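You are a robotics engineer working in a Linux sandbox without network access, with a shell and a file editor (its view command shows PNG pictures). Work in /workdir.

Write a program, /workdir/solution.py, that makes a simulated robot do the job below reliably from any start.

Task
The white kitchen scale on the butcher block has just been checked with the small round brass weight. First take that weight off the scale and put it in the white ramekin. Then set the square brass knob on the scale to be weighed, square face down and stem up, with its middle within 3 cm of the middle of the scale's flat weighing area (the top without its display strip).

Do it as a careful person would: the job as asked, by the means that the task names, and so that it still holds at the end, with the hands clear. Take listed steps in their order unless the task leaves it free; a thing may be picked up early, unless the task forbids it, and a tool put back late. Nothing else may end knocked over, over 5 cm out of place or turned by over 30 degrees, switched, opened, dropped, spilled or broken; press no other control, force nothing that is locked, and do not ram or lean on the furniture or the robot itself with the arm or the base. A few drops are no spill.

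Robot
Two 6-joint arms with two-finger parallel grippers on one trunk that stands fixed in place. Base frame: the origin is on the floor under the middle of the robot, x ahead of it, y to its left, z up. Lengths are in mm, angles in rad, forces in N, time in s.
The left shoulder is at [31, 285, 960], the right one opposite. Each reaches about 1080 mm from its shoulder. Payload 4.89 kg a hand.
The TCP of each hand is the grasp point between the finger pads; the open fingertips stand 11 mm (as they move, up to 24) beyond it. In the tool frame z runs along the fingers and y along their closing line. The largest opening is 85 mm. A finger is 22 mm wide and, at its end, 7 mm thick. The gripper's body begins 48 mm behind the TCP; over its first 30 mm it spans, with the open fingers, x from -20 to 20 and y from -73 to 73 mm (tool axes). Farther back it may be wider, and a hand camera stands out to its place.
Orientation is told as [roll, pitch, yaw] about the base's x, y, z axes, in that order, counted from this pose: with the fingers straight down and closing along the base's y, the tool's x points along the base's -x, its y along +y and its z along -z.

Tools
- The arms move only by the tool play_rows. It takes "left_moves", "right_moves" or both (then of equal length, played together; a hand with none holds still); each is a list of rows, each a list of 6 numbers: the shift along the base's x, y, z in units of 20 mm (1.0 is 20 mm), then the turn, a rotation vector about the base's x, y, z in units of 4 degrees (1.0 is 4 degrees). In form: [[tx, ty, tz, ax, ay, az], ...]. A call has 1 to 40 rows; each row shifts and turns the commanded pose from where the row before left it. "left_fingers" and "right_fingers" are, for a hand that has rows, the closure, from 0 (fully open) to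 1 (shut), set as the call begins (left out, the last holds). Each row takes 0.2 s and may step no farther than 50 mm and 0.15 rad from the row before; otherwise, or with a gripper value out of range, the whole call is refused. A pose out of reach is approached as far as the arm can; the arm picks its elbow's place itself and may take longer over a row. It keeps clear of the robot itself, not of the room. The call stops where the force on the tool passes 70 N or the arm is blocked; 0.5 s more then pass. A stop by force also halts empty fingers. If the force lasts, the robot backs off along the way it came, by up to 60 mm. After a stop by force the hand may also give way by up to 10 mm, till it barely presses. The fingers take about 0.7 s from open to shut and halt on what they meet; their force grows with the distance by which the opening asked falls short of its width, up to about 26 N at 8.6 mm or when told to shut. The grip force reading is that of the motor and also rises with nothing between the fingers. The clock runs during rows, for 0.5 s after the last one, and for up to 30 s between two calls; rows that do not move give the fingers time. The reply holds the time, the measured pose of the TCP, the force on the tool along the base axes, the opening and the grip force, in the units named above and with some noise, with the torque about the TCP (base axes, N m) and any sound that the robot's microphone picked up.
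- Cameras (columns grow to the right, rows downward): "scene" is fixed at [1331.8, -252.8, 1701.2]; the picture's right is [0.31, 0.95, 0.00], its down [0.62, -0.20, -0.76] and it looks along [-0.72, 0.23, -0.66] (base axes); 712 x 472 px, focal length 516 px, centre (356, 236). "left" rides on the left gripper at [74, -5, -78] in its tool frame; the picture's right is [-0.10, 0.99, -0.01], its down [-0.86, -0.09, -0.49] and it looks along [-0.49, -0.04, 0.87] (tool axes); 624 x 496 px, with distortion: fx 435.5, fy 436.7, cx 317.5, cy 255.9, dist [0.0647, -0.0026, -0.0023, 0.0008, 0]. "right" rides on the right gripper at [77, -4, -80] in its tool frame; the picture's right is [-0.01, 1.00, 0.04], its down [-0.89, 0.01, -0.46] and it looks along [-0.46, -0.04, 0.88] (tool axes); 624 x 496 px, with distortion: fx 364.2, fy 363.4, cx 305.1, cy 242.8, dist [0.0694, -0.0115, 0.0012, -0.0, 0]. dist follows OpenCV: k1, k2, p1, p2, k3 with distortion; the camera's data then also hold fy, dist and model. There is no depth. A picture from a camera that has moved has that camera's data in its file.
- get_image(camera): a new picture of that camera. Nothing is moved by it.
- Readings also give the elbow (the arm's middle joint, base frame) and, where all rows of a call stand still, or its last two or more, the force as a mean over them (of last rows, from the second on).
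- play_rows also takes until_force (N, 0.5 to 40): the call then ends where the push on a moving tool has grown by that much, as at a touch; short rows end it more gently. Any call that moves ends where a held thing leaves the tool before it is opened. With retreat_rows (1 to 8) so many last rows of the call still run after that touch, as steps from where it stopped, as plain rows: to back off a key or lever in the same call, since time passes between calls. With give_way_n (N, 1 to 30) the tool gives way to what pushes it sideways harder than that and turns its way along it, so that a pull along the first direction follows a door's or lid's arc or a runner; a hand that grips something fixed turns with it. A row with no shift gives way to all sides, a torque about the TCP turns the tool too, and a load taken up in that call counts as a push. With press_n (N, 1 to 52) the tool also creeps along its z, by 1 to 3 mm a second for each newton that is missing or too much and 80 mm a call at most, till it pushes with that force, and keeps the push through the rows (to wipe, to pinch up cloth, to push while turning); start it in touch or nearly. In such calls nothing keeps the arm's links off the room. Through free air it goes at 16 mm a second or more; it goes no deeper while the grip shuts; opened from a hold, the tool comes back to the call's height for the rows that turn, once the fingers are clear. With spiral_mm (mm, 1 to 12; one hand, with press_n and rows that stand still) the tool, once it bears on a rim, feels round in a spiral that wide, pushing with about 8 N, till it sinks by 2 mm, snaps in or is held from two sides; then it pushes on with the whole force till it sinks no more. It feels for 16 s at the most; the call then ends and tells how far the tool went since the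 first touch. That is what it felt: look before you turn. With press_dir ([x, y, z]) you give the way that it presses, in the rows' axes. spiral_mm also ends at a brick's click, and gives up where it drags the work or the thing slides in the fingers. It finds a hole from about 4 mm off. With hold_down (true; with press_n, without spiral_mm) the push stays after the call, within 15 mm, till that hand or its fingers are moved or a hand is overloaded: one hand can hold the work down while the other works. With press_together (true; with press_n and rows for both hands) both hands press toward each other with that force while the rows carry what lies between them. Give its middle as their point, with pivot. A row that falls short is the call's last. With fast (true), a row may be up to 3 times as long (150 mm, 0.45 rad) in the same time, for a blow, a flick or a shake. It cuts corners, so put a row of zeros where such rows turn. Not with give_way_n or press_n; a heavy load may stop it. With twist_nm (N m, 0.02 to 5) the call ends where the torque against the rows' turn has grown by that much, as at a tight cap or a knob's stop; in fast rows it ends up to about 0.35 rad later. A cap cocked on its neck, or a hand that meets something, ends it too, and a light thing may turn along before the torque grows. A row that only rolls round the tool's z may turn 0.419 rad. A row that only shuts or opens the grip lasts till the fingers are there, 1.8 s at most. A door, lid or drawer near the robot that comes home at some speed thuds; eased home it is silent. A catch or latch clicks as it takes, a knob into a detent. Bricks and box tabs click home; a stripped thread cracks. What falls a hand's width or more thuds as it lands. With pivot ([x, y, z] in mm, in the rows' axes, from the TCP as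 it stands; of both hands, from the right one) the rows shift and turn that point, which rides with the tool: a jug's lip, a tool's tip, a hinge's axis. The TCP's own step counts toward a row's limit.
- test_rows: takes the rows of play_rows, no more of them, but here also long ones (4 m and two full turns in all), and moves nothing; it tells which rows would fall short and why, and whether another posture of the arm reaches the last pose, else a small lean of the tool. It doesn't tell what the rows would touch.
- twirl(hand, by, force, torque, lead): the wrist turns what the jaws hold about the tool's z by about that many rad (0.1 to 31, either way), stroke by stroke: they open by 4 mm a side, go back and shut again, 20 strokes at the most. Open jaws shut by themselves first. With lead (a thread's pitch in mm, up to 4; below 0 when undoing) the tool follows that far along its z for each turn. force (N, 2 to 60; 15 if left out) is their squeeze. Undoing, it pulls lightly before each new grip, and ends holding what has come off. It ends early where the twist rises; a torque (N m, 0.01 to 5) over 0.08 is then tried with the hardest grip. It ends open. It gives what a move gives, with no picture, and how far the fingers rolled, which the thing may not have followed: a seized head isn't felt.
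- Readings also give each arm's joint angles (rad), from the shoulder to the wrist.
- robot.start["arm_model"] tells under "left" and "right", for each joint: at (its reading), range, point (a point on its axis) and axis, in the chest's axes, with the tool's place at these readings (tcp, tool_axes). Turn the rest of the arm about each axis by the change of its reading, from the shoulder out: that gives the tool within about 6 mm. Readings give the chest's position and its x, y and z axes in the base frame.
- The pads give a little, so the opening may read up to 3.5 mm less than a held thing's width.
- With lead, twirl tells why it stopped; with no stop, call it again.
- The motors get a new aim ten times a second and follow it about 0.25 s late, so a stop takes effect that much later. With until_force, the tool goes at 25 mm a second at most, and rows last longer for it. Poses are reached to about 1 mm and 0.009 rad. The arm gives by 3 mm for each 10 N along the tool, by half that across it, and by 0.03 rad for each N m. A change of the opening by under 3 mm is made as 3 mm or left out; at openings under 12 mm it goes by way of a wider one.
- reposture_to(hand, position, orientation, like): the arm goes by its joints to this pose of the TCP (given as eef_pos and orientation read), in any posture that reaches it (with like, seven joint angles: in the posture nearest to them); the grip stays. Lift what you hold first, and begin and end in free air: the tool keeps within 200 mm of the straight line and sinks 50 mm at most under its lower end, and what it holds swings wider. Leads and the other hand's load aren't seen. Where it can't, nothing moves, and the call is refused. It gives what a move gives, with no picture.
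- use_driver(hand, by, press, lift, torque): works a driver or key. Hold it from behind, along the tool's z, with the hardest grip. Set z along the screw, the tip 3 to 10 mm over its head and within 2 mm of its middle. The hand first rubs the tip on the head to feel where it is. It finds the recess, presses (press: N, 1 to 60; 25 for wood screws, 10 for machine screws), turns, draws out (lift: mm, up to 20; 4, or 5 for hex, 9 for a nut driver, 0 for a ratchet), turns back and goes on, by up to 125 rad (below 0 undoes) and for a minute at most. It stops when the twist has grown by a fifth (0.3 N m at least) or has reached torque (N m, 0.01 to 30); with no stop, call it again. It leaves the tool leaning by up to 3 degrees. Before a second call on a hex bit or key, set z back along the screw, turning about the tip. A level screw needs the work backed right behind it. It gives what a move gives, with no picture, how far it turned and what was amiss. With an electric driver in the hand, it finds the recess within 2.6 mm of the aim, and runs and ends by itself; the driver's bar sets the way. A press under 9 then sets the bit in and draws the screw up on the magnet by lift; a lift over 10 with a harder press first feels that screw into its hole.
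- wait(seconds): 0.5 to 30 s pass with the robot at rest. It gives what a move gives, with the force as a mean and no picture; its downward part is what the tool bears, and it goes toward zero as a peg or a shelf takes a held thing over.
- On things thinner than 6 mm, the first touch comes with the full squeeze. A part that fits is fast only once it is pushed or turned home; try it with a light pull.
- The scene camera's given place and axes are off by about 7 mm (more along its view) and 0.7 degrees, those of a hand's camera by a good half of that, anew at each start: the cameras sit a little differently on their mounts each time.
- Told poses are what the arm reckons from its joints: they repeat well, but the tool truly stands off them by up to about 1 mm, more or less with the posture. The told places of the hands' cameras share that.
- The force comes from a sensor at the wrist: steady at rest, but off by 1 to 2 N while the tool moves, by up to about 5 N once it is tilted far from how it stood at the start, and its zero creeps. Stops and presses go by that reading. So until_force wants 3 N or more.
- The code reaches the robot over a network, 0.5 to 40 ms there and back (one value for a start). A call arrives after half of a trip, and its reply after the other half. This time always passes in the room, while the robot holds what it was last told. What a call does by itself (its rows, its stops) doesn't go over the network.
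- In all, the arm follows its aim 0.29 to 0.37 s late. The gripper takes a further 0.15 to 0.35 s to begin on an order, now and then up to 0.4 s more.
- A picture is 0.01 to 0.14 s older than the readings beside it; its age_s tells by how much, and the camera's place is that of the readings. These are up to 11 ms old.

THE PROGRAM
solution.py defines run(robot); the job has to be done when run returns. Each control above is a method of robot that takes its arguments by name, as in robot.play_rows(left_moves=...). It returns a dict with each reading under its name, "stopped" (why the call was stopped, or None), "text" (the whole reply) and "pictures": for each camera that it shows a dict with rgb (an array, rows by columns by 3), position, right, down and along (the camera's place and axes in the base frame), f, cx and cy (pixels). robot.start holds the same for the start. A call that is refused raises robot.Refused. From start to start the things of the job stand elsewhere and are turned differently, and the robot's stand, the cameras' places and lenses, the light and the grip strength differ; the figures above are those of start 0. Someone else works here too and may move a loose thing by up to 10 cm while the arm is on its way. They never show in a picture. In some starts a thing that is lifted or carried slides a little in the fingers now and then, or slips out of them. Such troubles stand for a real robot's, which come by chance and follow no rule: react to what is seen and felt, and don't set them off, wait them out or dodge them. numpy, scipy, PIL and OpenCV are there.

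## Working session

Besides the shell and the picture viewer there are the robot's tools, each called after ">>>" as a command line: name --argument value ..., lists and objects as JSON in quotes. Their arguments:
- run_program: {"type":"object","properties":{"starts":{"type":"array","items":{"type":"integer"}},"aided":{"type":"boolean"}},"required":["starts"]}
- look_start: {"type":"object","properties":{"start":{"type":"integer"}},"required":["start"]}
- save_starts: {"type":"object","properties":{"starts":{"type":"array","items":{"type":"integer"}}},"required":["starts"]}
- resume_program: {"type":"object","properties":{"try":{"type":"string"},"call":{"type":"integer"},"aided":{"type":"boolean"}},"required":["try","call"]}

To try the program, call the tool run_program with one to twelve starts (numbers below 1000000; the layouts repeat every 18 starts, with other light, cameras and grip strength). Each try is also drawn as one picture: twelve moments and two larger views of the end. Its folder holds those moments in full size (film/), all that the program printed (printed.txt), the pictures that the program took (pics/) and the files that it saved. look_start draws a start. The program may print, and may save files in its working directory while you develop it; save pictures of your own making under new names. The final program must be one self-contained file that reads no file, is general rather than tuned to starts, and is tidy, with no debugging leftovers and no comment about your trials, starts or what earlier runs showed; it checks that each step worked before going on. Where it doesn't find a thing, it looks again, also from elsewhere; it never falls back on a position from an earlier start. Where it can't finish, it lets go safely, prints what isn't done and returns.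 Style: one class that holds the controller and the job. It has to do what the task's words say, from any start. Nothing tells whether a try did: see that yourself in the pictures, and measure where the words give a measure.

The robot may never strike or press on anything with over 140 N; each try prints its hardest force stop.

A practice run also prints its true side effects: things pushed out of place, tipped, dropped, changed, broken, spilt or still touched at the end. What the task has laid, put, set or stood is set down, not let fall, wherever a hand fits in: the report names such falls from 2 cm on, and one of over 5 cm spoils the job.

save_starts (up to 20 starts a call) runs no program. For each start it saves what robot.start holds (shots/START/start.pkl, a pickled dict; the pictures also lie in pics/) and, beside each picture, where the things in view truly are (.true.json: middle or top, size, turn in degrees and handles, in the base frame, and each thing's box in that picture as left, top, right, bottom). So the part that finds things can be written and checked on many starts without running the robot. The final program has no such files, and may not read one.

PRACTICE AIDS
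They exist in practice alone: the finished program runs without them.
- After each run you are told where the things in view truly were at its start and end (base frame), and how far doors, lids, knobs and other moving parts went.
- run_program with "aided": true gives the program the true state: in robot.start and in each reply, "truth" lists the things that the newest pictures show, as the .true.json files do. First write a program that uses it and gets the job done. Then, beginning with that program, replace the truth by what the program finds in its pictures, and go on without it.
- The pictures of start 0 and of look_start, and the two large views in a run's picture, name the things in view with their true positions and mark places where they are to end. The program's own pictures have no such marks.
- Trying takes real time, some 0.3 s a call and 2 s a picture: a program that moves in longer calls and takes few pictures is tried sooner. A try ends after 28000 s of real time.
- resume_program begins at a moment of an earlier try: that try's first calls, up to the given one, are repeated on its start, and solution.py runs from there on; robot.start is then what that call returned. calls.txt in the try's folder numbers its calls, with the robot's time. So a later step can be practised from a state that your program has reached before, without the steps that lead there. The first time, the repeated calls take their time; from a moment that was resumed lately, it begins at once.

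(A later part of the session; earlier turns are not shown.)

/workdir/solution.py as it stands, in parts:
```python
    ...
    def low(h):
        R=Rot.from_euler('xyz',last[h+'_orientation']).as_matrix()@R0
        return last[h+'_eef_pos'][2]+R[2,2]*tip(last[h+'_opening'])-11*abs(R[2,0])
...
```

View /workdir/pics/m.png

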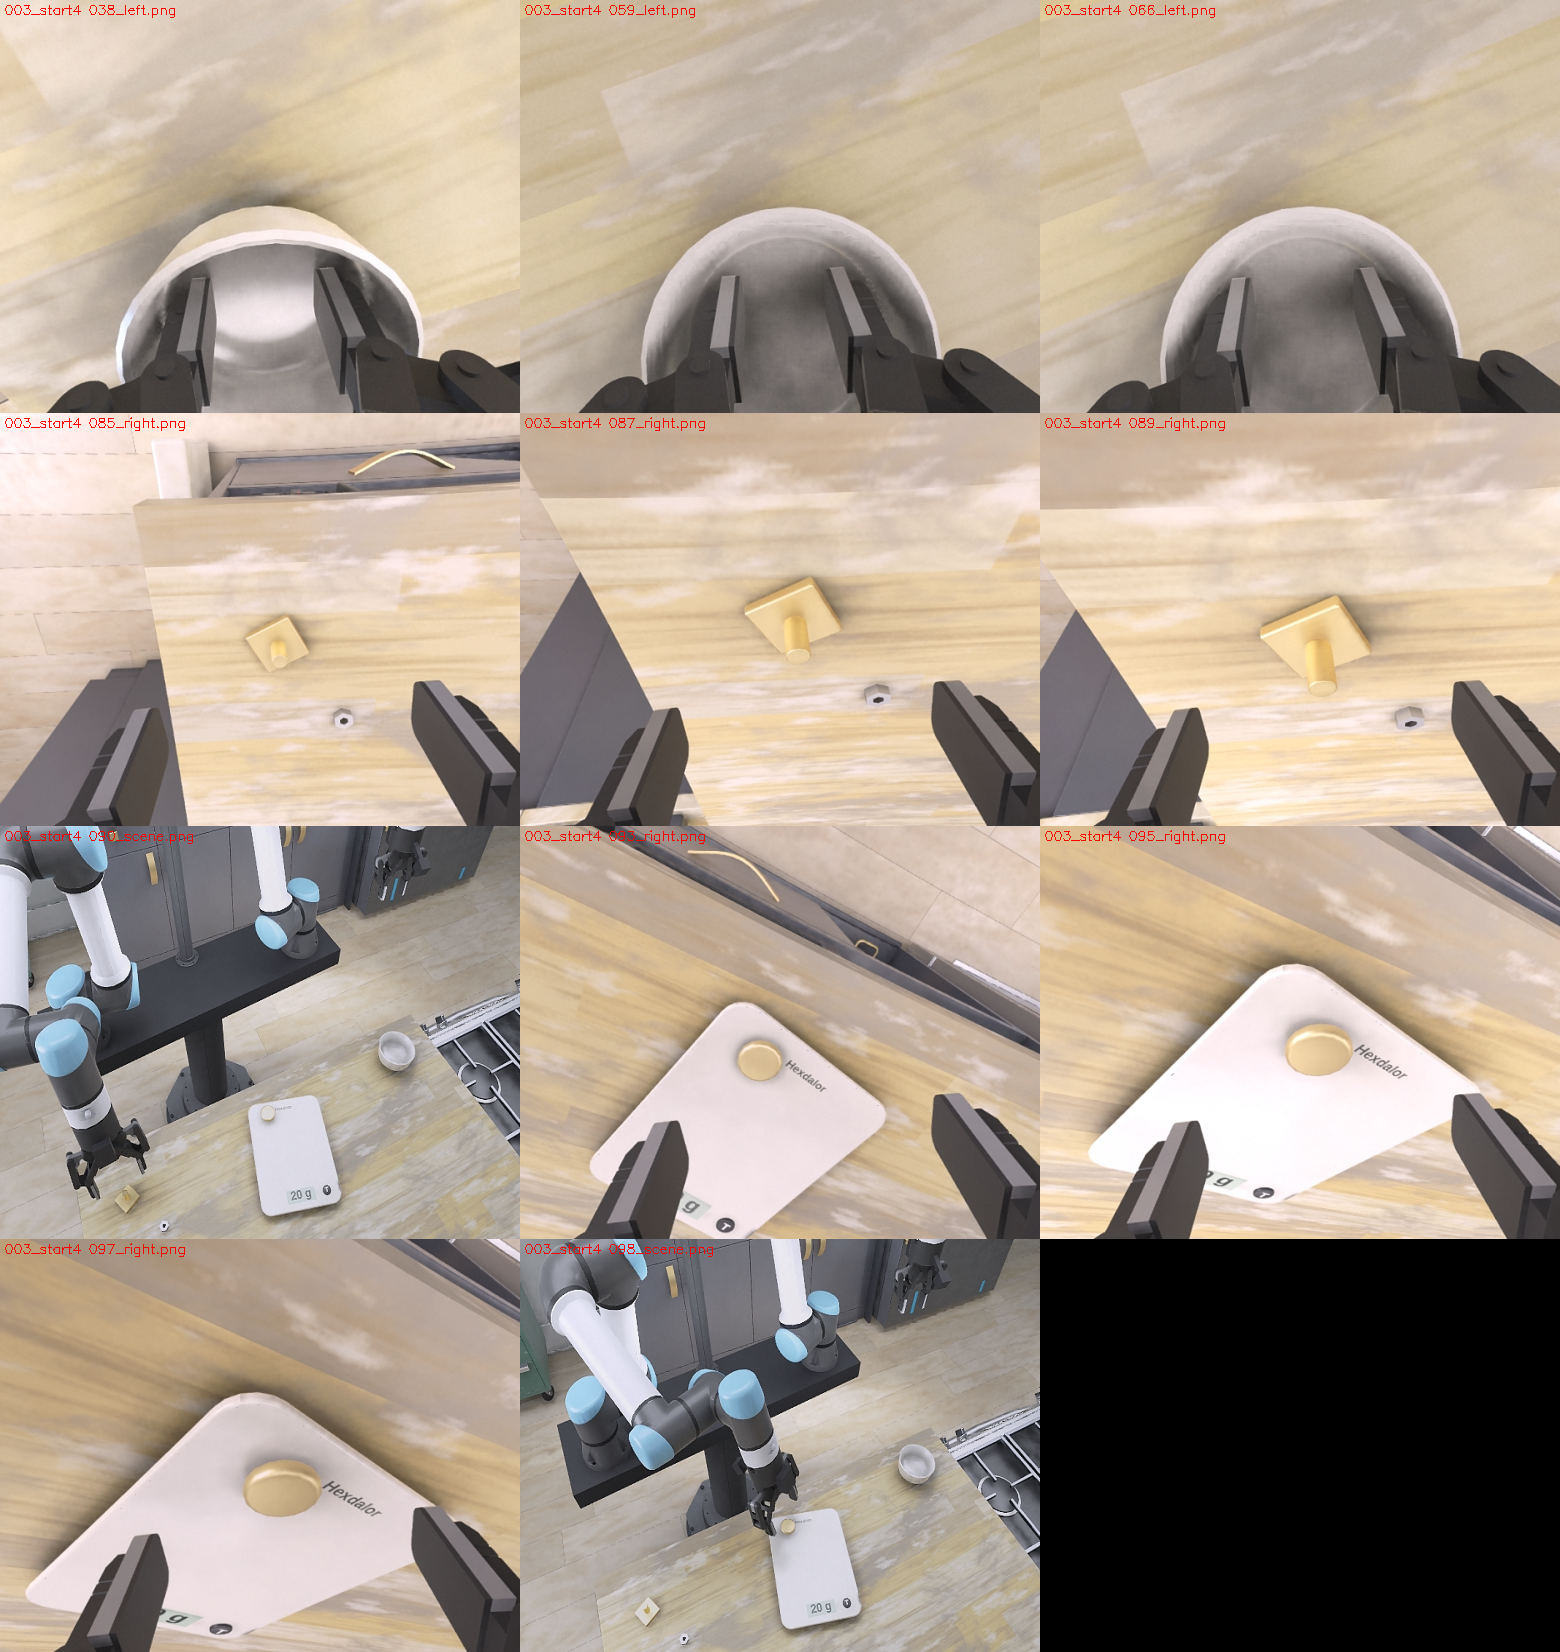

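```bash
cd /workdir; cat > vis.py <<'E'
import cv2
import numpy as np
from scipy import ndimage

SCALE, RAMEKIN, WEIGHT, KNOB = "scale", "ramekin", "weight", "knob"
SHAPES = {
    SCALE: dict(half=(85.0, 110.0), corner=18.0, top=18.0, skirt=8.0, turns=np.arange(0, 180, 3), grain=4.0),
    RAMEKIN: dict(half=(44.0, 44.0), corner=44.0, top=40.0, skirt=40.0, turns=[0], grain=2.5),
    WEIGHT: dict(half=(17.0, 17.0), corner=17.0, top=10.0, skirt=4.0, turns=[0], grain=1.3),
    KNOB: dict(half=(19.0, 19.0), corner=1.0, top=5.0, skirt=0.5, turns=np.arange(0, 90, 6), grain=1.3),
}
STEM_RADIUS, STEM_TOP = 6.0, 29.0
BUTTON = (55.0, -86.0)
UP = np.array([0, 0, 1.0])

class V:
    @staticmethod
    def spin(yaw):
        c, s = np.cos(yaw), np.sin(yaw)
        return np.array([[c, -s, 0], [s, c, 0], [0, 0, 1]])

    @staticmethod
    def project(pic, points):
        d = points - pic["position"]
        depth = np.maximum(d @ pic["along"], 1.0)
        u, v = np.clip(d @ pic["right"] / depth, -1.3, 1.3), np.clip(d @ pic["down"] / depth, -1.3, 1.3)
        k1, k2, p1, p2, k3 = pic.get("dist", np.zeros(5))
        r2 = u * u + v * v
        bulge = 1 + r2 * (k1 + r2 * (k2 + r2 * k3))
        x = u * bulge + 2 * p1 * u * v + p2 * (r2 + 2 * u * u)
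        y = v * bulge + p1 * (r2 + 2 * v * v) + 2 * p2 * u * v
        return np.stack([pic["cx"] + pic["f"] * x, pic["cy"] + pic.get("fy", pic["f"]) * y], -1)

    @staticmethod
    def sample(image, pixels):
        grid = pixels.astype(np.float32).reshape(len(pixels), -1, 2)
        out = cv2.remap(image, grid, None, cv2.INTER_LINEAR, borderMode=cv2.BORDER_REPLICATE)
        return out.reshape(pixels.shape[:-1] + image.shape[2:])

    def prepare(self, pic):
        pic = dict(pic)
        pic["smooth"] = cv2.GaussianBlur(pic["rgb"].astype(np.float32), (0, 0), 0.8)
        clear = np.zeros(pic["rgb"].shape[:2], np.float32)
        clear[4:-4, 4:-4] = 1
        pic["clear"] = clear
        return pic

    @staticmethod
    def outline(name, step):
        (a, b), r = SHAPES[name]["half"], SHAPES[name]["corner"]
        points, normals = [], []
        hubs = np.array([[1, 1], [-1, 1], [-1, -1], [1, -1]]) * [a - r, b - r]
        for i, hub in enumerate(hubs):
            side = hub - hubs[i - 1]
            n = int(np.linalg.norm(side) / step)
            m = int(r * np.pi / 2 / step)
            angles = np.pi / 2 * (i + np.r_[np.zeros(n), (np.arange(m) + 0.5) / max(m, 1)])
            back = np.r_[1 - (np.arange(n) + 0.5) / max(n, 1), np.zeros(m)]
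            normals.append(np.c_[np.cos(angles), np.sin(angles)])
            points.append(hub - np.outer(back, side) + r * normals[-1])
        return np.pad(np.vstack(points), ((0, 0), (0, 1))), np.pad(np.vstack(normals), ((0, 0), (0, 1)))

    def silhouette(self, name, pose, eye):
        shape = SHAPES[name]
        points, normals = self.outline(name, shape["half"][0] / 12)
        eye = (eye - pose[:3]) @ self.spin(pose[3])
        facing = np.sum((eye - points) * normals, 1) > 0
        points[:, 2] = np.where(facing, shape["skirt"], shape["top"])
        tangents = np.cross(UP, normals)
        if name == KNOB:
            a = np.linspace(0, 2 * np.pi, 24, endpoint=False)
            ring = np.c_[np.cos(a), np.sin(a), 0 * a]
            ring = ring[ring @ eye < STEM_RADIUS]
            n = int(16 * np.hypot(*eye[:2]) / np.linalg.norm(eye))
            across = np.cross(UP, eye) / (np.hypot(*eye[:2]) + 1e-9)
            rise = np.outer(np.linspace(shape["top"] + 1, STEM_TOP - 1, n), UP)
            points = np.vstack([points, ring * STEM_RADIUS + STEM_TOP * UP, rise + across * STEM_RADIUS, rise - across * STEM_RADIUS])
            tangents = np.vstack([tangents, np.cross(UP, ring), np.tile(UP, (n, 1)), np.tile(-UP, (n, 1))])
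        return points, tangents

    def candidates(self, pic, name, foot, low, high, count):
        shape = SHAPES[name]
        g = shape["grain"]
        xs, ys = np.arange(low[0], high[0], g), np.arange(low[1], high[1], g)
        grid = np.stack(np.meshgrid(xs, ys, [foot + shape["top"]]), -1)[:, :, 0]
        pixels = self.project(pic, grid)
        zoom = g * pic["f"] / np.linalg.norm(grid.mean((0, 1)) - pic["position"])
        flat = self.sample(cv2.GaussianBlur(pic["smooth"], (0, 0), 0.5 * zoom), pixels)
        clear = self.sample(pic["clear"], pixels) > 0.5
        if not clear.any():
            return []
        gx, gy = cv2.Scharr(flat, -1, 1, 0) / 32, cv2.Scharr(flat, -1, 0, 1) / 32
        power = (gx * gx + gy * gy).sum(2)
        gain = clear / (power + 2 * np.median(power[clear]) + 1)
        field = [((gx * gx - gy * gy).sum(2) * gain).astype(np.float32), ((2 * gx * gy).sum(2) * gain).astype(np.float32)]
        points, normals = self.outline(name, g / 2)
        r = int(np.hypot(*shape["half"]) / g) + 2
        scores = []
        for yaw in np.radians(shape["turns"]):
            p, n = np.rint(points @ self.spin(yaw).T / g).astype(int) + r, normals @ self.spin(yaw).T
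            score = 0
            for part, weights in zip(field, (n[:, 0] ** 2 - n[:, 1] ** 2, 2 * n[:, 0] * n[:, 1])):
                kernel = np.zeros((2 * r + 1, 2 * r + 1), np.float32)
                np.add.at(kernel, (p[:, 1], p[:, 0]), weights / len(p))
                score = score + cv2.filter2D(part, -1, kernel, borderType=cv2.BORDER_CONSTANT)
            scores.append(score)
        best, turn = np.max(scores, 0), np.argmax(scores, 0)
        rows, cols = np.nonzero((best == ndimage.maximum_filter(best, 9)) & (best > 0.1))
        order = np.argsort(-best[rows, cols])[:count]
        return [(best[i, j], np.array([xs[j], ys[i], foot, np.radians(shape["turns"][turn[i, j]])])) for i, j in zip(rows[order], cols[order])]

    def trace(self, pic, points, tangents, span):
        """nearest strong edge across each model edge"""
        pixels = self.project(pic, points)
        along = self.project(pic, points + tangents) - pixels
        along /= np.linalg.norm(along, axis=1, keepdims=True) + 1e-9
        across = along[:, ::-1] * [-1, 1]
        steps = np.arange(-span - 1, span + 1.1, 0.25)
        lines = pixels[:, None] + steps[:, None] * across[:, None]
        profile = sum(self.sample(pic["smooth"], lines + k * along[:, None]) for k in (-1, 0, 1)) / 3
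        slope = np.linalg.norm(profile[:, 6:] - profile[:, :-6], axis=2) / 1.5
        peak = (slope[:, 1:-1] >= slope[:, :-2]) & (slope[:, 1:-1] >= slope[:, 2:])
        steps = steps[4:-4]
        slope = slope[:, 1:-1] * peak
        best = np.argmax(slope * np.exp(-0.7 * (steps / span) ** 2), 1)
        return pixels, across, steps[best], slope[np.arange(len(best)), best]

    def fit(self, pic, name, pose, free_height=False):
        pose = pose.copy()
        zoom = pic["f"] / np.linalg.norm(pose[:3] - pic["position"])
        g = SHAPES[name]["grain"]
        for span in np.maximum(zoom * g * np.array([2, 1.5, 1, 1, 0.7, 0.7]), 2):
            local, tangents = self.silhouette(name, pose, pic["position"])
            arms = local @ self.spin(pose[3]).T
            points = arms + pose[:3]
            pixels, across, miss, strength = self.trace(pic, points, tangents @ self.spin(pose[3]).T, span)
            seen = self.sample(pic["clear"], pixels) > 0.5
            trust = seen * strength / (strength + 5) / (1 + (3 * miss / span) ** 2)
            ways = [np.eye(3)[0], np.eye(3)[1], UP * free_height, np.cross(UP, arms) * 0.01 * (name in (SCALE, KNOB))]
            J = np.stack([np.sum((self.project(pic, points + w) - pixels) * across, 1) for w in ways], 1)
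            pose += np.linalg.solve(J.T * trust @ J + 0.02 * np.eye(4), J.T @ (trust * miss)) * [1, 1, 1, 0.01]
        return pose

    def rate(self, pic, name, pose):
        local, tangents = self.silhouette(name, pose, pic["position"])
        S = self.spin(pose[3])
        points = local @ S.T + pose[:3]
        zoom = pic["f"] / np.linalg.norm(pose[:3] - pic["position"])
        span = max(1.0, zoom * SHAPES[name]["grain"] * 0.6)
        pixels, across, miss, strength = self.trace(pic, points, tangents @ S.T, span)
        seen = self.sample(pic["clear"], pixels) > 0.5
        at = pixels + across * miss[:, None]
        along = across[:, ::-1] * [-1, 1]
        slant = np.linalg.norm(self.sample(pic["smooth"], at + along) - self.sample(pic["smooth"], at - along), axis=1) / 2
        good = strength ** 2 / (strength ** 2 + (3 * slant) ** 2 + 16)
        return np.sum(good * seen) / max(seen.sum(), 0.6 * len(seen))

    def draw(self, im, pic, name, pose, col=(0, 0, 255), k=1):
        local, _ = self.silhouette(name, pose, pic["position"])
        for p in self.project(pic, local @ self.spin(pose[3]).T + pose[:3]):
            cv2.circle(im, tuple(np.rint((p + .5) * k - .5).astype(int)), 0 if k == 1 else 1, col, -1)
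E
cat > t1.py <<'E'
import pickle,json,sys,time
from vis import *
v=V()
NM={SCALE:'kitchen scale pan',RAMEKIN:'ramekin',WEIGHT:'small brass weight',KNOB:'square brass knob'}
def truth(things):
    T={x['name']:x for x in things};o={}
    for k,n in NM.items():
        if n not in T: continue
        t=T[n];yaw=np.radians(t['yaw'])
        if k==SCALE: o[k]=np.r_[np.array(t['top'])-v.spin(yaw)@[0,18,18],yaw]
        else: o[k]=np.r_[t['centre'][:2],t['foot_top_z'][0],yaw]
    return o
if __name__=='__main__':
  np.set_printoptions(precision=1,suppress=True,linewidth=200)
  for s in range(72):
    d=pickle.load(open(f'shots/{s}/start.pkl','rb'));T=truth(json.load(open(f'shots/{s}/pics/000_scene.true.json'))['things'])
    pic=v.prepare(d['pictures']['scene']);line=f'{s:2d}'
    z=1030;t0=time.time()
    for n in NM:
        c=v.candidates(pic,n,z+18*(n==WEIGHT),(400,-900),(1250,900),4 if n==SCALE else 12)
        r=[]
        for sc,p in c:
            p=v.fit(pic,n,p,n==SCALE); r.append((v.rate(pic,n,p),sc,p))
        good=[x for x in r if np.linalg.norm(x[2][:2]-T[n][:2])<25];bad=[x for x in r if np.linalg.norm(x[2][:2]-T[n][:2])>=25]
        if not good: line+=f' | {n} MISSING';continue
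        g=max(good,key=lambda x:x[0])
        if n==SCALE: z=g[2][2]
        line+=f' | {n[:3]} c{g[1]:.2f}/{max([b[1] for b in bad]+[0]):.2f} r{g[0]:.2f}/{max([b[0] for b in bad]+[0]):.2f} e{np.linalg.norm(g[2][:2]-T[n][:2]):2.0f}'
        if n==SCALE: line+=f' dz{z-T[n][2]:3.0f}'
    print(line,f'{time.time()-t0:.1f}s')
E
python t1.py
```

```text
 0 | sca c0.66/0.49 r0.93/0.43 e21 dz -1 | ram c0.88/0.56 r0.83/0.38 e22 | wei c0.89/0.67 r0.75/0.39 e20 | kno c0.79/0.63 r0.59/0.55 e17 2.3s
 1 | scale MISSING | ram c0.82/0.58 r0.77/0.49 e21 | wei c0.75/0.61 r0.64/0.48 e18 | kno c0.74/0.61 r0.51/0.53 e 9 2.3s
 2 | sca c0.96/0.62 r0.95/0.64 e 7 dz-19 | ram c0.87/0.68 r0.49/0.74 e 3 | wei c0.87/0.55 r0.74/0.40 e 8 | kno c0.90/0.62 r0.65/0.56 e 2 2.3s
 3 | sca c0.95/0.53 r0.93/0.48 e10 dz -2 | ram c0.84/0.39 r0.71/0.59 e 6 | wei c0.77/0.59 r0.46/0.38 e 9 | kno c0.73/0.63 r0.57/0.51 e13 2.3s
 4 | sca c0.94/0.52 r0.95/0.50 e12 dz -3 | ram c0.82/0.56 r0.82/0.62 e 7 | wei c0.81/0.61 r0.49/0.38 e12 | kno c0.92/0.66 r0.78/0.53 e19 2.2s
 5 | sca c0.95/0.52 r0.95/0.48 e 9 dz -6 | ram c0.89/0.45 r0.75/0.66 e 7 | wei c0.80/0.63 r0.58/0.36 e11 | kno c0.82/0.60 r0.68/0.50 e15 2.2s
 6 | sca c0.93/0.48 r0.92/0.55 e11 dz -6 | ram c0.76/0.59 r0.81/0.39 e10 | wei c0.78/0.53 r0.77/0.39 e10 | kno c0.78/0.58 r0.62/0.48 e13 2.2s
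 7 | sca c0.85/0.60 r0.89/0.91 e 1 dz-19 | ram c0.84/0.55 r0.76/0.45 e 3 | wei c0.86/0.60 r0.67/0.49 e 3 | kno c0.96/0.62 r0.78/0.51 e 3 2.1s
 8 | sca c0.90/0.59 r0.89/0.54 e 2 dz  2 | ram c0.87/0.52 r0.73/0.45 e 9 | wei c0.85/0.65 r0.59/0.43 e 6 | kno c0.78/0.60 r0.56/0.50 e10 2.1s
 9 | sca c0.89/0.56 r0.91/0.68 e21 dz-13 | ram c0.72/0.52 r0.64/0.39 e23 | wei c0.74/0.55 r0.46/0.44 e16 | kno c0.84/0.58 r0.70/0.48 e19 2.1s
10 | sca c0.90/0.58 r0.94/0.66 e12 dz-11 | ram c0.91/0.56 r0.49/0.39 e 7 | wei c0.80/0.52 r0.58/0.35 e12 | kno c0.66/0.58 r0.55/0.49 e16 2.2s
11 | scale MISSING | ram c0.73/0.85 r0.44/0.69 e13 | weight MISSING | knob MISSING 2.1s
12 | sca c0.84/0.67 r0.85/0.62 e 8 dz  4 | ram c0.73/0.52 r0.70/0.42 e10 | wei c0.65/0.57 r0.56/0.56 e 5 | kno c0.87/0.62 r0.67/0.51 e 5 2.1s
13 | sca c0.87/0.70 r0.88/0.63 e17 dz -6 | ram c0.71/0.75 r0.68/0.55 e24 | wei c0.75/0.63 r0.50/0.50 e16 | kno c0.95/0.68 r0.81/0.44 e14 2.1s
14 | sca c0.91/0.77 r0.89/0.71 e12 dz -9 | ram c0.75/0.54 r0.75/0.42 e11 | wei c0.80/0.57 r0.76/0.49 e13 | kno c0.82/0.64 r0.62/0.52 e15 2.1s
15 | sca c0.82/0.57 r0.93/0.76 e 9 dz-24 | ram c0.89/0.70 r0.75/0.73 e 9 | wei c0.73/0.55 r0.67/0.35 e 9 | kno c0.72/0.61 r0.63/0.55 e 6 2.2s
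16 | sca c0.85/0.49 r0.88/0.80 e13 dz -5 | ram c0.78/0.54 r0.74/0.46 e14 | wei c0.77/0.57 r0.51/0.38 e 6 | kno c0.75/0.56 r0.63/0.47 e11 2.1s
17 | sca c0.91/0.52 r0.70/0.56 e 9 dz -2 | ram c0.91/0.42 r0.59/0.31 e 4 | wei c0.56/0.45 r0.42/0.33 e 8 | kno c0.68/0.63 r0.49/0.50 e12 2.1s
18 | sca c0.82/0.54 r0.83/0.50 e19 dz-19 | ram c0.88/0.54 r0.58/0.33 e10 | wei c0.74/0.63 r0.35/0.40 e14 | kno c0.72/0.57 r0.59/0.50 e19 2.1s
19 | sca c0.90/0.43 r0.86/0.40 e18 dz-10 | ram c0.91/0.52 r0.74/0.41 e11 | wei c0.76/0.51 r0.44/0.47 e12 | knob MISSING 2.2s
20 | sca c0.92/0.55 r0.93/0.58 e 9 dz -2 | ram c0.76/0.62 r0.65/0.59 e19 | wei c0.84/0.71 r0.66/0.38 e 7 | kno c0.78/0.60 r0.63/0.50 e 4 2.1s
21 | sca c0.93/0.74 r0.89/0.69 e15 dz -3 | ram c0.75/0.52 r0.79/0.50 e23 | wei c0.73/0.58 r0.72/0.52 e11 | kno c0.94/0.64 r0.76/0.49 e10 2.2s
22 | sca c0.91/0.71 r0.88/0.80 e13 dz -6 | ram c0.58/0.56 r0.57/0.51 e19 | wei c0.61/0.63 r0.63/0.51 e12 | kno c0.95/0.60 r0.79/0.53 e 9 2.1s
23 | sca c0.94/0.56 r0.92/0.51 e18 dz -3 | ram c0.93/0.44 r0.86/0.36 e18 | wei c0.85/0.60 r0.61/0.35 e14 | kno c0.71/0.59 r0.62/0.48 e24 2.2s
24 | sca c0.96/0.75 r0.93/0.70 e 5 dz-11 | ram c0.86/0.60 r0.79/0.60 e 4 | wei c0.75/0.54 r0.77/0.51 e 4 | kno c0.85/0.63 r0.73/0.57 e 5 2.2s
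25 | sca c0.92/0.61 r0.91/0.61 e15 dz -2 | ram c0.85/0.65 r0.73/0.32 e15 | wei c0.85/0.57 r0.70/0.37 e13 | kno c0.87/0.58 r0.62/0.51 e14 2.1s
26 | sca c0.85/0.72 r0.70/0.78 e 7 dz -2 | ram c0.78/0.58 r0.89/0.56 e10 | wei c0.79/0.58 r0.52/0.55 e10 | kno c0.80/0.59 r0.66/0.55 e11 2.1s
27 | sca c0.96/0.65 r0.95/0.64 e 9 dz  3 | ram c0.94/0.67 r0.78/0.59 e 7 | wei c0.77/0.60 r0.68/0.38 e 6 | kno c0.88/0.62 r0.70/0.53 e13 2.2s
28 | sca c0.96/0.52 r0.94/0.56 e17 dz  7 | ram c0.93/0.49 r0.83/0.32 e15 | wei c0.88/0.62 r0.72/0.36 e15 | kno c0.86/0.59 r0.70/0.52 e22 2.2s
29 | sca c0.97/0.55 r0.96/0.56 e 6 dz -6 | ram c0.94/0.41 r0.83/0.28 e 7 | wei c0.91/0.73 r0.58/0.42 e 4 | kno c0.80/0.62 r0.68/0.49 e10 2.2s
30 | sca c0.79/0.71 r0.81/0.74 e22 dz -0 | ram c0.83/0.54 r0.80/0.47 e25 | wei c0.69/0.63 r0.40/0.58 e17 | kno c0.76/0.61 r0.59/0.46 e18 2.1s
31 | sca c0.92/0.77 r0.94/0.67 e13 dz-11 | ram c0.90/0.59 r0.79/0.63 e15 | wei c0.78/0.70 r0.63/0.46 e15 | kno c0.95/0.76 r0.78/0.53 e14 2.1s
32 | sca c0.94/0.54 r0.90/0.72 e15 dz -2 | ram c0.77/0.61 r0.59/0.58 e 7 | wei c0.67/0.57 r0.65/0.39 e12 | knob MISSING 2.2s
33 | sca c0.87/0.74 r0.92/0.70 e18 dz-18 | ram c0.78/0.59 r0.78/0.49 e22 | wei c0.81/0.54 r0.63/0.41 e15 | kno c0.82/0.71 r0.62/0.50 e16 2.1s
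34 | sca c0.76/0.58 r0.78/0.89 e11 dz-17 | ram c0.77/0.60 r0.66/0.49 e10 | wei c0.79/0.62 r0.42/0.45 e 5 | kno c0.50/0.75 r0.44/0.58 e11 2.2s
35 | sca c0.77/0.77 r0.67/0.78 e20 dz-11 | ram c0.64/0.78 r0.41/0.78 e14 | wei c0.78/0.57 r0.58/0.46 e17 | kno c0.73/0.59 r0.55/0.55 e16 2.2s
36 | scale MISSING | ram c0.90/0.52 r0.90/0.40 e24 | wei c0.87/0.60 r0.72/0.46 e21 | kno c0.91/0.71 r0.52/0.54 e16 2.1s
37 | sca c0.94/0.49 r0.92/0.52 e20 dz-11 | ram c0.84/0.47 r0.64/0.29 e23 | wei c0.64/0.65 r0.45/0.39 e19 | kno c0.70/0.57 r0.55/0.48 e20 2.2s
38 | sca c0.89/0.75 r0.89/0.71 e18 dz -6 | ram c0.73/0.81 r0.36/0.67 e 8 | wei c0.89/0.59 r0.61/0.46 e16 | kno c0.87/0.67 r0.76/0.55 e15 2.1s
39 | scale MISSING | ram c0.96/0.68 r0.90/0.48 e12 | weight MISSING | knob MISSING 2.1s
40 | sca c0.90/0.69 r0.90/0.61 e17 dz-13 | ram c0.64/0.54 r0.79/0.47 e24 | wei c0.82/0.66 r0.61/0.58 e16 | kno c0.96/0.65 r0.78/0.55 e18 2.1s
41 | sca c0.82/0.72 r0.88/0.64 e13 dz-10 | ram c0.81/0.54 r0.67/0.44 e13 | wei c0.79/0.62 r0.59/0.48 e13 | kno c0.91/0.66 r0.65/0.54 e12 2.2s
42 | sca c0.94/0.71 r0.93/0.66 e18 dz -6 | ram c0.77/0.89 r0.51/0.73 e13 | wei c0.83/0.53 r0.77/0.41 e16 | kno c0.73/0.57 r0.64/0.46 e13 2.1s
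43 | sca c0.86/0.72 r0.91/0.57 e15 dz 16 | ram c0.70/0.57 r0.57/0.49 e23 | wei c0.75/0.55 r0.56/0.54 e 9 | kno c0.92/0.64 r0.64/0.53 e10 2.2s
44 | sca c0.89/0.71 r0.89/0.76 e20 dz-10 | ram c0.80/0.54 r0.67/0.46 e18 | wei c0.83/0.59 r0.64/0.44 e21 | kno c0.93/0.64 r0.74/0.51 e19 2.0s
45 | sca c0.62/0.70 r0.92/0.65 e 3 dz -8 | ram c0.88/0.58 r0.75/0.66 e 5 | wei c0.84/0.58 r0.72/0.39 e 2 | kno c0.87/0.71 r0.75/0.54 e 6 2.2s
46 | sca c0.92/0.71 r0.92/0.59 e13 dz -4 | ram c0.76/0.58 r0.79/0.48 e19 | wei c0.74/0.62 r0.69/0.52 e12 | kno c0.89/0.63 r0.67/0.48 e 9 2.1s
47 | sca c0.73/0.70 r0.87/0.63 e25 dz 10 | ramekin MISSING | wei c0.69/0.55 r0.58/0.53 e24 | kno c0.95/0.59 r0.57/0.51 e20 2.1s
48 | sca c0.83/0.77 r0.86/0.68 e23 dz -0 | ram c0.79/0.80 r0.50/0.73 e11 | wei c0.77/0.64 r0.71/0.49 e21 | kno c0.91/0.70 r0.78/0.53 e20 2.1s
49 | sca c0.93/0.65 r0.92/0.59 e 7 dz  6 | ram c0.88/0.61 r0.68/0.52 e 9 | wei c0.69/0.54 r0.44/0.42 e 4 | kno c0.90/0.62 r0.72/0.53 e 9 2.2s
50 | sca c0.95/0.65 r0.95/0.67 e11 dz-10 | ram c0.89/0.74 r0.72/0.79 e 8 | wei c0.79/0.55 r0.65/0.39 e14 | kno c0.72/0.62 r0.60/0.54 e22 2.1s
51 | sca c0.79/0.69 r0.93/0.59 e 7 dz-21 | ram c0.89/0.63 r0.78/0.77 e 5 | wei c0.82/0.55 r0.88/0.38 e 7 | kno c0.90/0.59 r0.74/0.69 e10 2.1s
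52 | sca c0.87/0.72 r0.89/0.60 e18 dz -9 | ram c0.78/0.60 r0.67/0.46 e19 | wei c0.88/0.70 r0.53/0.43 e16 | kno c0.94/0.67 r0.79/0.56 e16 2.1s
53 | sca c0.98/0.56 r0.94/0.58 e 5 dz -3 | ram c0.82/0.49 r0.65/0.38 e 4 | wei c0.82/0.53 r0.52/0.36 e 5 | kno c0.84/0.65 r0.65/0.53 e 9 2.2s
54 | scale MISSING | ram c0.85/0.69 r0.84/0.48 e15 | wei c0.85/0.61 r0.74/0.52 e18 | kno c0.81/0.68 r0.41/0.52 e13 2.1s
55 | sca c0.93/0.61 r0.94/0.52 e 9 dz  4 | ram c0.93/0.61 r0.71/0.37 e20 | wei c0.82/0.51 r0.59/0.40 e 9 | kno c0.78/0.59 r0.59/0.49 e 3 2.2s
56 | sca c0.81/0.72 r0.89/0.72 e15 dz-21 | ram c0.79/0.70 r0.72/0.59 e19 | wei c0.68/0.52 r0.61/0.49 e13 | kno c0.88/0.69 r0.75/0.55 e14 2.1s
57 | sca c0.96/0.64 r0.96/0.64 e21 dz -6 | ram c0.91/0.63 r0.78/0.57 e15 | wei c0.70/0.73 r0.70/0.59 e19 | knob MISSING 2.1s
58 | sca c0.93/0.54 r0.90/0.48 e17 dz  4 | ram c0.92/0.36 r0.78/0.33 e10 | wei c0.78/0.70 r0.60/0.44 e17 | knob MISSING 2.1s
59 | sca c0.93/0.75 r0.93/0.65 e 4 dz-12 | ram c0.82/0.56 r0.80/0.43 e 5 | wei c0.81/0.68 r0.57/0.48 e 6 | kno c0.93/0.69 r0.69/0.54 e 6 2.2s
60 | sca c0.80/0.69 r0.86/0.68 e 5 dz 11 | ram c0.64/0.58 r0.54/0.54 e 8 | wei c0.77/0.57 r0.62/0.42 e 8 | kno c0.67/0.62 r0.53/0.46 e 7 2.1s
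61 | sca c0.93/0.70 r0.90/0.60 e 9 dz -8 | ram c0.93/0.63 r0.55/0.33 e 8 | wei c0.77/0.56 r0.53/0.38 e 5 | kno c0.87/0.61 r0.53/0.51 e 9 2.1s
62 | sca c0.76/0.73 r0.70/0.75 e12 dz -2 | ram c0.77/0.61 r0.72/0.51 e11 | wei c0.73/0.55 r0.59/0.43 e10 | kno c0.93/0.66 r0.78/0.47 e 8 2.0s
63 | sca c0.74/0.64 r0.92/0.51 e15 dz  3 | ram c0.88/0.59 r0.59/0.53 e13 | wei c0.78/0.53 r0.69/0.40 e14 | kno c0.80/0.60 r0.62/0.60 e22 2.1s
64 | sca c0.91/0.75 r0.89/0.75 e 5 dz-14 | ram c0.83/0.66 r0.77/0.52 e 8 | wei c0.76/0.56 r0.73/0.54 e 8 | kno c0.84/0.63 r0.61/0.51 e 5 2.1s
65 | sca c0.81/0.70 r0.83/0.61 e 7 dz -3 | ram c0.82/0.68 r0.72/0.47 e10 | wei c0.69/0.54 r0.68/0.53 e10 | kno c0.91/0.64 r0.58/0.50 e 8 2.0s
66 | scale MISSING | ramekin MISSING | weight MISSING | knob MISSING 2.0s
67 | sca c0.85/0.52 r0.89/0.57 e22 dz  1 | ram c0.95/0.55 r0.81/0.31 e14 | wei c0.86/0.56 r0.48/0.33 e19 | knob MISSING 2.1s
68 | scale MISSING | ram c0.85/0.46 r0.64/0.36 e19 | wei c0.85/0.68 r0.69/0.47 e16 | kno c0.65/0.66 r0.61/0.56 e16 2.1s
69 | sca c0.88/0.68 r0.70/0.67 e 5 dz-11 | ram c0.88/0.60 r0.78/0.47 e 9 | wei c0.68/0.60 r0.48/0.46 e 4 | kno c0.63/0.71 r0.39/0.49 e14 2.2s
70 | sca c0.96/0.64 r0.92/0.58 e 4 dz -4 | ram c0.89/0.68 r0.76/0.75 e 3 | wei c0.63/0.56 r0.64/0.41 e 2 | kno c0.82/0.67 r0.62/0.53 e10 2.3s
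71 | scale MISSING | ram c0.82/0.60 r0.70/0.44 e23 | wei c0.83/0.58 r0.71/0.57 e18 | kno c0.79/0.60 r0.73/0.50 e17 2.3s
```

```bash
cd /workdir; cat > solution.py <<'E'
import pickle
import numpy as np
from scipy.spatial.transform import Rotation

SCALE, RAMEKIN, WEIGHT, KNOB = "scale", "ramekin", "weight", "knob"
NM={SCALE:'kitchen scale pan',RAMEKIN:'ramekin',WEIGHT:'small brass weight',KNOB:'square brass knob'}
UP = np.array([0, 0, 1.0])
FINGERS_DOWN = np.diag([-1.0, 1.0, -1.0])
SIDE = {"left": 1, "right": -1}
GRIPS = {WEIGHT: dict(width=34, gape=52, floor=1.0), KNOB: dict(width=12, gape=36, floor=8.0)}

class Job:
    def __init__(self, robot):
        self.robot = robot
        self.state = robot.start
        self.poses = {}
        self.log = []
        self.truth(robot.start['truth'])
        self.mount = {}
        for h in SIDE:
            p, R = self.tool(h); pic = robot.start['pictures'][h]
            self.mount[h] = ((pic['position'] - p) @ R, pic['along'] @ R)

    def truth(self, things):
        T={x['name']:x for x in things}
        for k,n in NM.items():
            if n not in T: continue
            t=T[n];yaw=np.radians(t['yaw'])
            if k==SCALE: self.poses[k]=np.r_[np.array(t['top'])-self.spin(yaw)@[0,18,18],yaw]
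            else: self.poses[k]=np.r_[t['centre'][:2],t['foot_top_z'][0],yaw]
        return T

    def snap(self, cam, tag):
        r = self.robot.get_image(camera=cam); r['tag'] = tag
        r['state'] = {k: v for k, v in self.state.items() if k != 'pictures'}
        self.log.append(r)
        return self.truth(r['truth'])

    @staticmethod
    def spin(yaw):
        c, s = np.cos(yaw), np.sin(yaw)
        return np.array([[c, -s, 0], [s, c, 0], [0, 0, 1]])

    @staticmethod
    def axes(angles):
        return Rotation.from_euler("xyz", angles).as_matrix() @ FINGERS_DOWN

    def tool(self, hand):
        return np.array(self.state[hand + "_eef_pos"]), self.axes(self.state[hand + "_orientation"])

    def root(self, hand):
        return np.add(self.robot.start["chest position"], self.robot.start["arm_model"][hand]["point"][0])

    def bearing(self, hand, point):
        d = point[:3] - self.root(hand)
        return np.arctan2(d[1], d[0])

    def stance(self, hand, point, lean, swing=170):
        return np.array([0, np.radians(lean), self.bearing(hand, point) + SIDE[hand] * np.radians(swing)])

    def slack(self, hand, tcp, angles):
        z = self.axes(angles)[:, 2]
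        wrist = tcp - 242 * z - self.root(hand)
        heading = np.arctan2(wrist[1], wrist[0]) + SIDE[hand] * np.arcsin(min(1, 134 / np.hypot(*wrist[:2])))
        normal = self.spin(heading)[:, 1]
        link = np.cross(z, normal)
        wrist = wrist - normal * (wrist @ normal) - 100 * link / np.linalg.norm(link)
        return 817 - np.linalg.norm(wrist)

    def move(self, hand, tcp, angles=None, step=35.0, opening=None, **options):
        here = np.array(self.state[hand + "_eef_pos"])
        now = np.array(self.state[hand + "_orientation"])
        middle = self.bearing(hand, here) + SIDE[hand] * np.radians(80)
        now[2] = middle + (now[2] - middle + np.pi) % (2 * np.pi) - np.pi
        angles = now if angles is None else angles
        count = min(39, int(max(np.linalg.norm(tcp - here) / step, np.linalg.norm(angles - now) / 0.12)) + 1)
        path = Rotation.from_euler("xyz", np.linspace(now, angles, count + 1))
        turns = (path[1:] * path[:-1].inv()).as_rotvec(degrees=True) / 4
        rows = np.c_[np.tile((tcp - here) / count / 20, (count, 1)), turns].tolist() + [[0.0] * 6]
        if opening is not None:
            options[hand + "_fingers"] = 1 - opening / 85
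        self.state = self.robot.play_rows(**{hand + "_moves": rows}, **options)
        s = self.state
        print(f"  {s['clock']} {hand} {np.round(tcp)} err {np.round(np.array(s[hand+'_eef_pos'])-tcp,1)} F {s[hand+'_contact_force']} open {s[hand+'_opening']} {s[hand+'_grip_force']} q {s[hand+'_joint angles'][3]},{s[hand+'_joint angles'][6]} slack {self.slack(hand,tcp,angles):.0f}", (s['stopped'] or '')[:90], [l for l in s['text'].split('\n') if 'sound' in l or 'heard' in l])
        return self.state["stopped"]

    def fingers(self, hand, opening):
        self.state = self.robot.play_rows(**{hand + "_moves": [[0.0] * 6] * 3, hand + "_fingers": 1 - opening / 85})
        print('  fingers', self.state[hand + '_opening'], self.state[hand + '_grip_force'], self.state[hand + '_contact_force'])

    @staticmethod
    def fingertip(opening):
        return np.sqrt(57.5 ** 2 - (opening / 2 - 5.7) ** 2) - 33

    def grip_point(self, name, foot, angles):
        R = self.axes(angles)
        ahead = -self.spin(angles[2])[:, 0]
        corner = foot[:3] + UP * GRIPS[name]["floor"] - ahead * 11 * (1 - angles[1] / np.radians(45))
        return corner + R @ [11, 0, -self.fingertip(GRIPS[name]["width"])]

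    def look(self, hand, point, distance, tag):
        for lean in range(30, 55, 5):
            a = self.stance(hand, point, lean); R = self.axes(a)
            tcp = point[:3] - R @ (self.mount[hand][0] + self.mount[hand][1] * distance)
            if self.slack(hand, tcp, a) > 8: break
        self.move(hand, tcp, a, opening=85)
        return self.snap(hand, tag)

    def goal(self, name, angles=None):
        if name == KNOB:
            s = self.poses[SCALE]; return s[:3] + self.spin(s[3]) @ [0, 18, 18]
        return self.poses[RAMEKIN][:3] + UP * 7 - (0 if angles is None else self.spin(angles[2])[:, 0] * 12 * np.tan(angles[1]))

    def plan(self, name):
        for lean in range(0, 55, 5):
            o = []
            for hand in SIDE:
                sl = []
                for p in (self.poses[name], self.goal(name)):
                    a = self.stance(hand, p, lean)
                    sl.append(self.slack(hand, self.grip_point(name, p, a) + UP * 40, a))
                o.append((min(sl), hand))
            if max(o)[0] > 8: return max(o)[1], lean
        return max(o)[1], lean

    def park(self, hand):
        p = self.root(hand) + [330, 0, 310]
        self.move(hand, p, self.stance(hand, p, 0), step=45)

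    def transfer(self, name):
        rng = np.random.default_rng(1)
        j = lambda: np.r_[rng.normal(0, 12, 2), 0, 0]
        dest = RAMEKIN if name == WEIGHT else SCALE
        for attempt in range(4):
            hand, lean = self.plan(name)
            print(name, hand, lean)
            if attempt == 0:
                if name == WEIGHT:
                    self.look(hand, self.poses[RAMEKIN] + j(), 260, 'look ramekin')
                    self.look(hand, self.poses[SCALE] + j(), 310, 'look scale')
            if attempt or name == KNOB: self.look(hand, self.poses[name] + j(), 240, 'look ' + name)
            for k in range(3):
                p = self.poses[name]; lean = self.plan(name)[1]
                a = self.stance(hand, p, lean); g = self.grip_point(name, p, a); z = self.axes(a)[:, 2]
                self.move(hand, g - z * 45, a, opening=GRIPS[name]['gape'])
                self.snap(hand, 'hover ' + name)
                if np.linalg.norm(p[:3] - self.poses[name][:3]) < 3: break
                print('MOVED')
            if name == WEIGHT:
                self.move(hand, g + UP * 14, a)
                self.move(hand, g - UP * 7, a, step=1.5, until_force=3)
                up = (self.fingertip(34) - self.fingertip(52)) * -z[2] + 1.3
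                g = np.r_[g[:2], self.tool(hand)[0][2] + up]
                self.move(hand, g, a)
            else:
                self.move(hand, g, a, step=3, until_force=4)
            self.snap(hand, 'around ' + name)
            self.fingers(hand, 0)
            rise = (self.poses[SCALE][2] + (50 if name == WEIGHT else 33)) - p[2]
            self.move(hand, g + UP * rise, a, step=10)
            T = self.snap(hand, 'held ' + name); print(T.get(NM[name]))
            if self.state[hand + '_opening'] < 5: print('LOST'); continue
            for k in range(2):
                a = self.stance(hand, self.goal(name), lean); goal = self.goal(name, a)
                g2 = self.grip_point(name, goal, a)
                self.move(hand, np.r_[g2[:2], g[2] + rise], a, step=20)
                T = self.snap(hand, 'over ' + dest); print(T.get(NM[name]))
                if np.linalg.norm(goal - self.goal(name, a)) < 3: break
                print('MOVED goal')
            if self.state[hand + '_opening'] < 5: print('LOST'); continue
            if name == WEIGHT: self.move(hand, g2 + UP * 10, a, step=5, until_force=4)
            self.move(hand, g2 - UP * 5, a, step=1.5, until_force=3)
            self.fingers(hand, 40 if name == WEIGHT else 34)
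            self.move(hand, g2 + UP * 25 - self.axes(a)[:, 2] * 30, a, step=12)
            T = self.look(hand, goal, 220, 'check ' + name); print(T.get(NM[name]), goal)
            if np.linalg.norm(self.poses[name][:2] - goal[:2]) < 20: break
        self.park(hand)
        self.snap('scene', 'scene')

def run(robot):
    job = Job(robot)
    try:
        for h in SIDE: job.park(h)
        job.snap('scene', 'scene')
        job.transfer(WEIGHT); job.transfer(KNOB)
    finally:
        pickle.dump((robot.start, job.log), open('log.pkl', 'wb'))
E
cp solution.py aided.py
```

```text
(no output)
```

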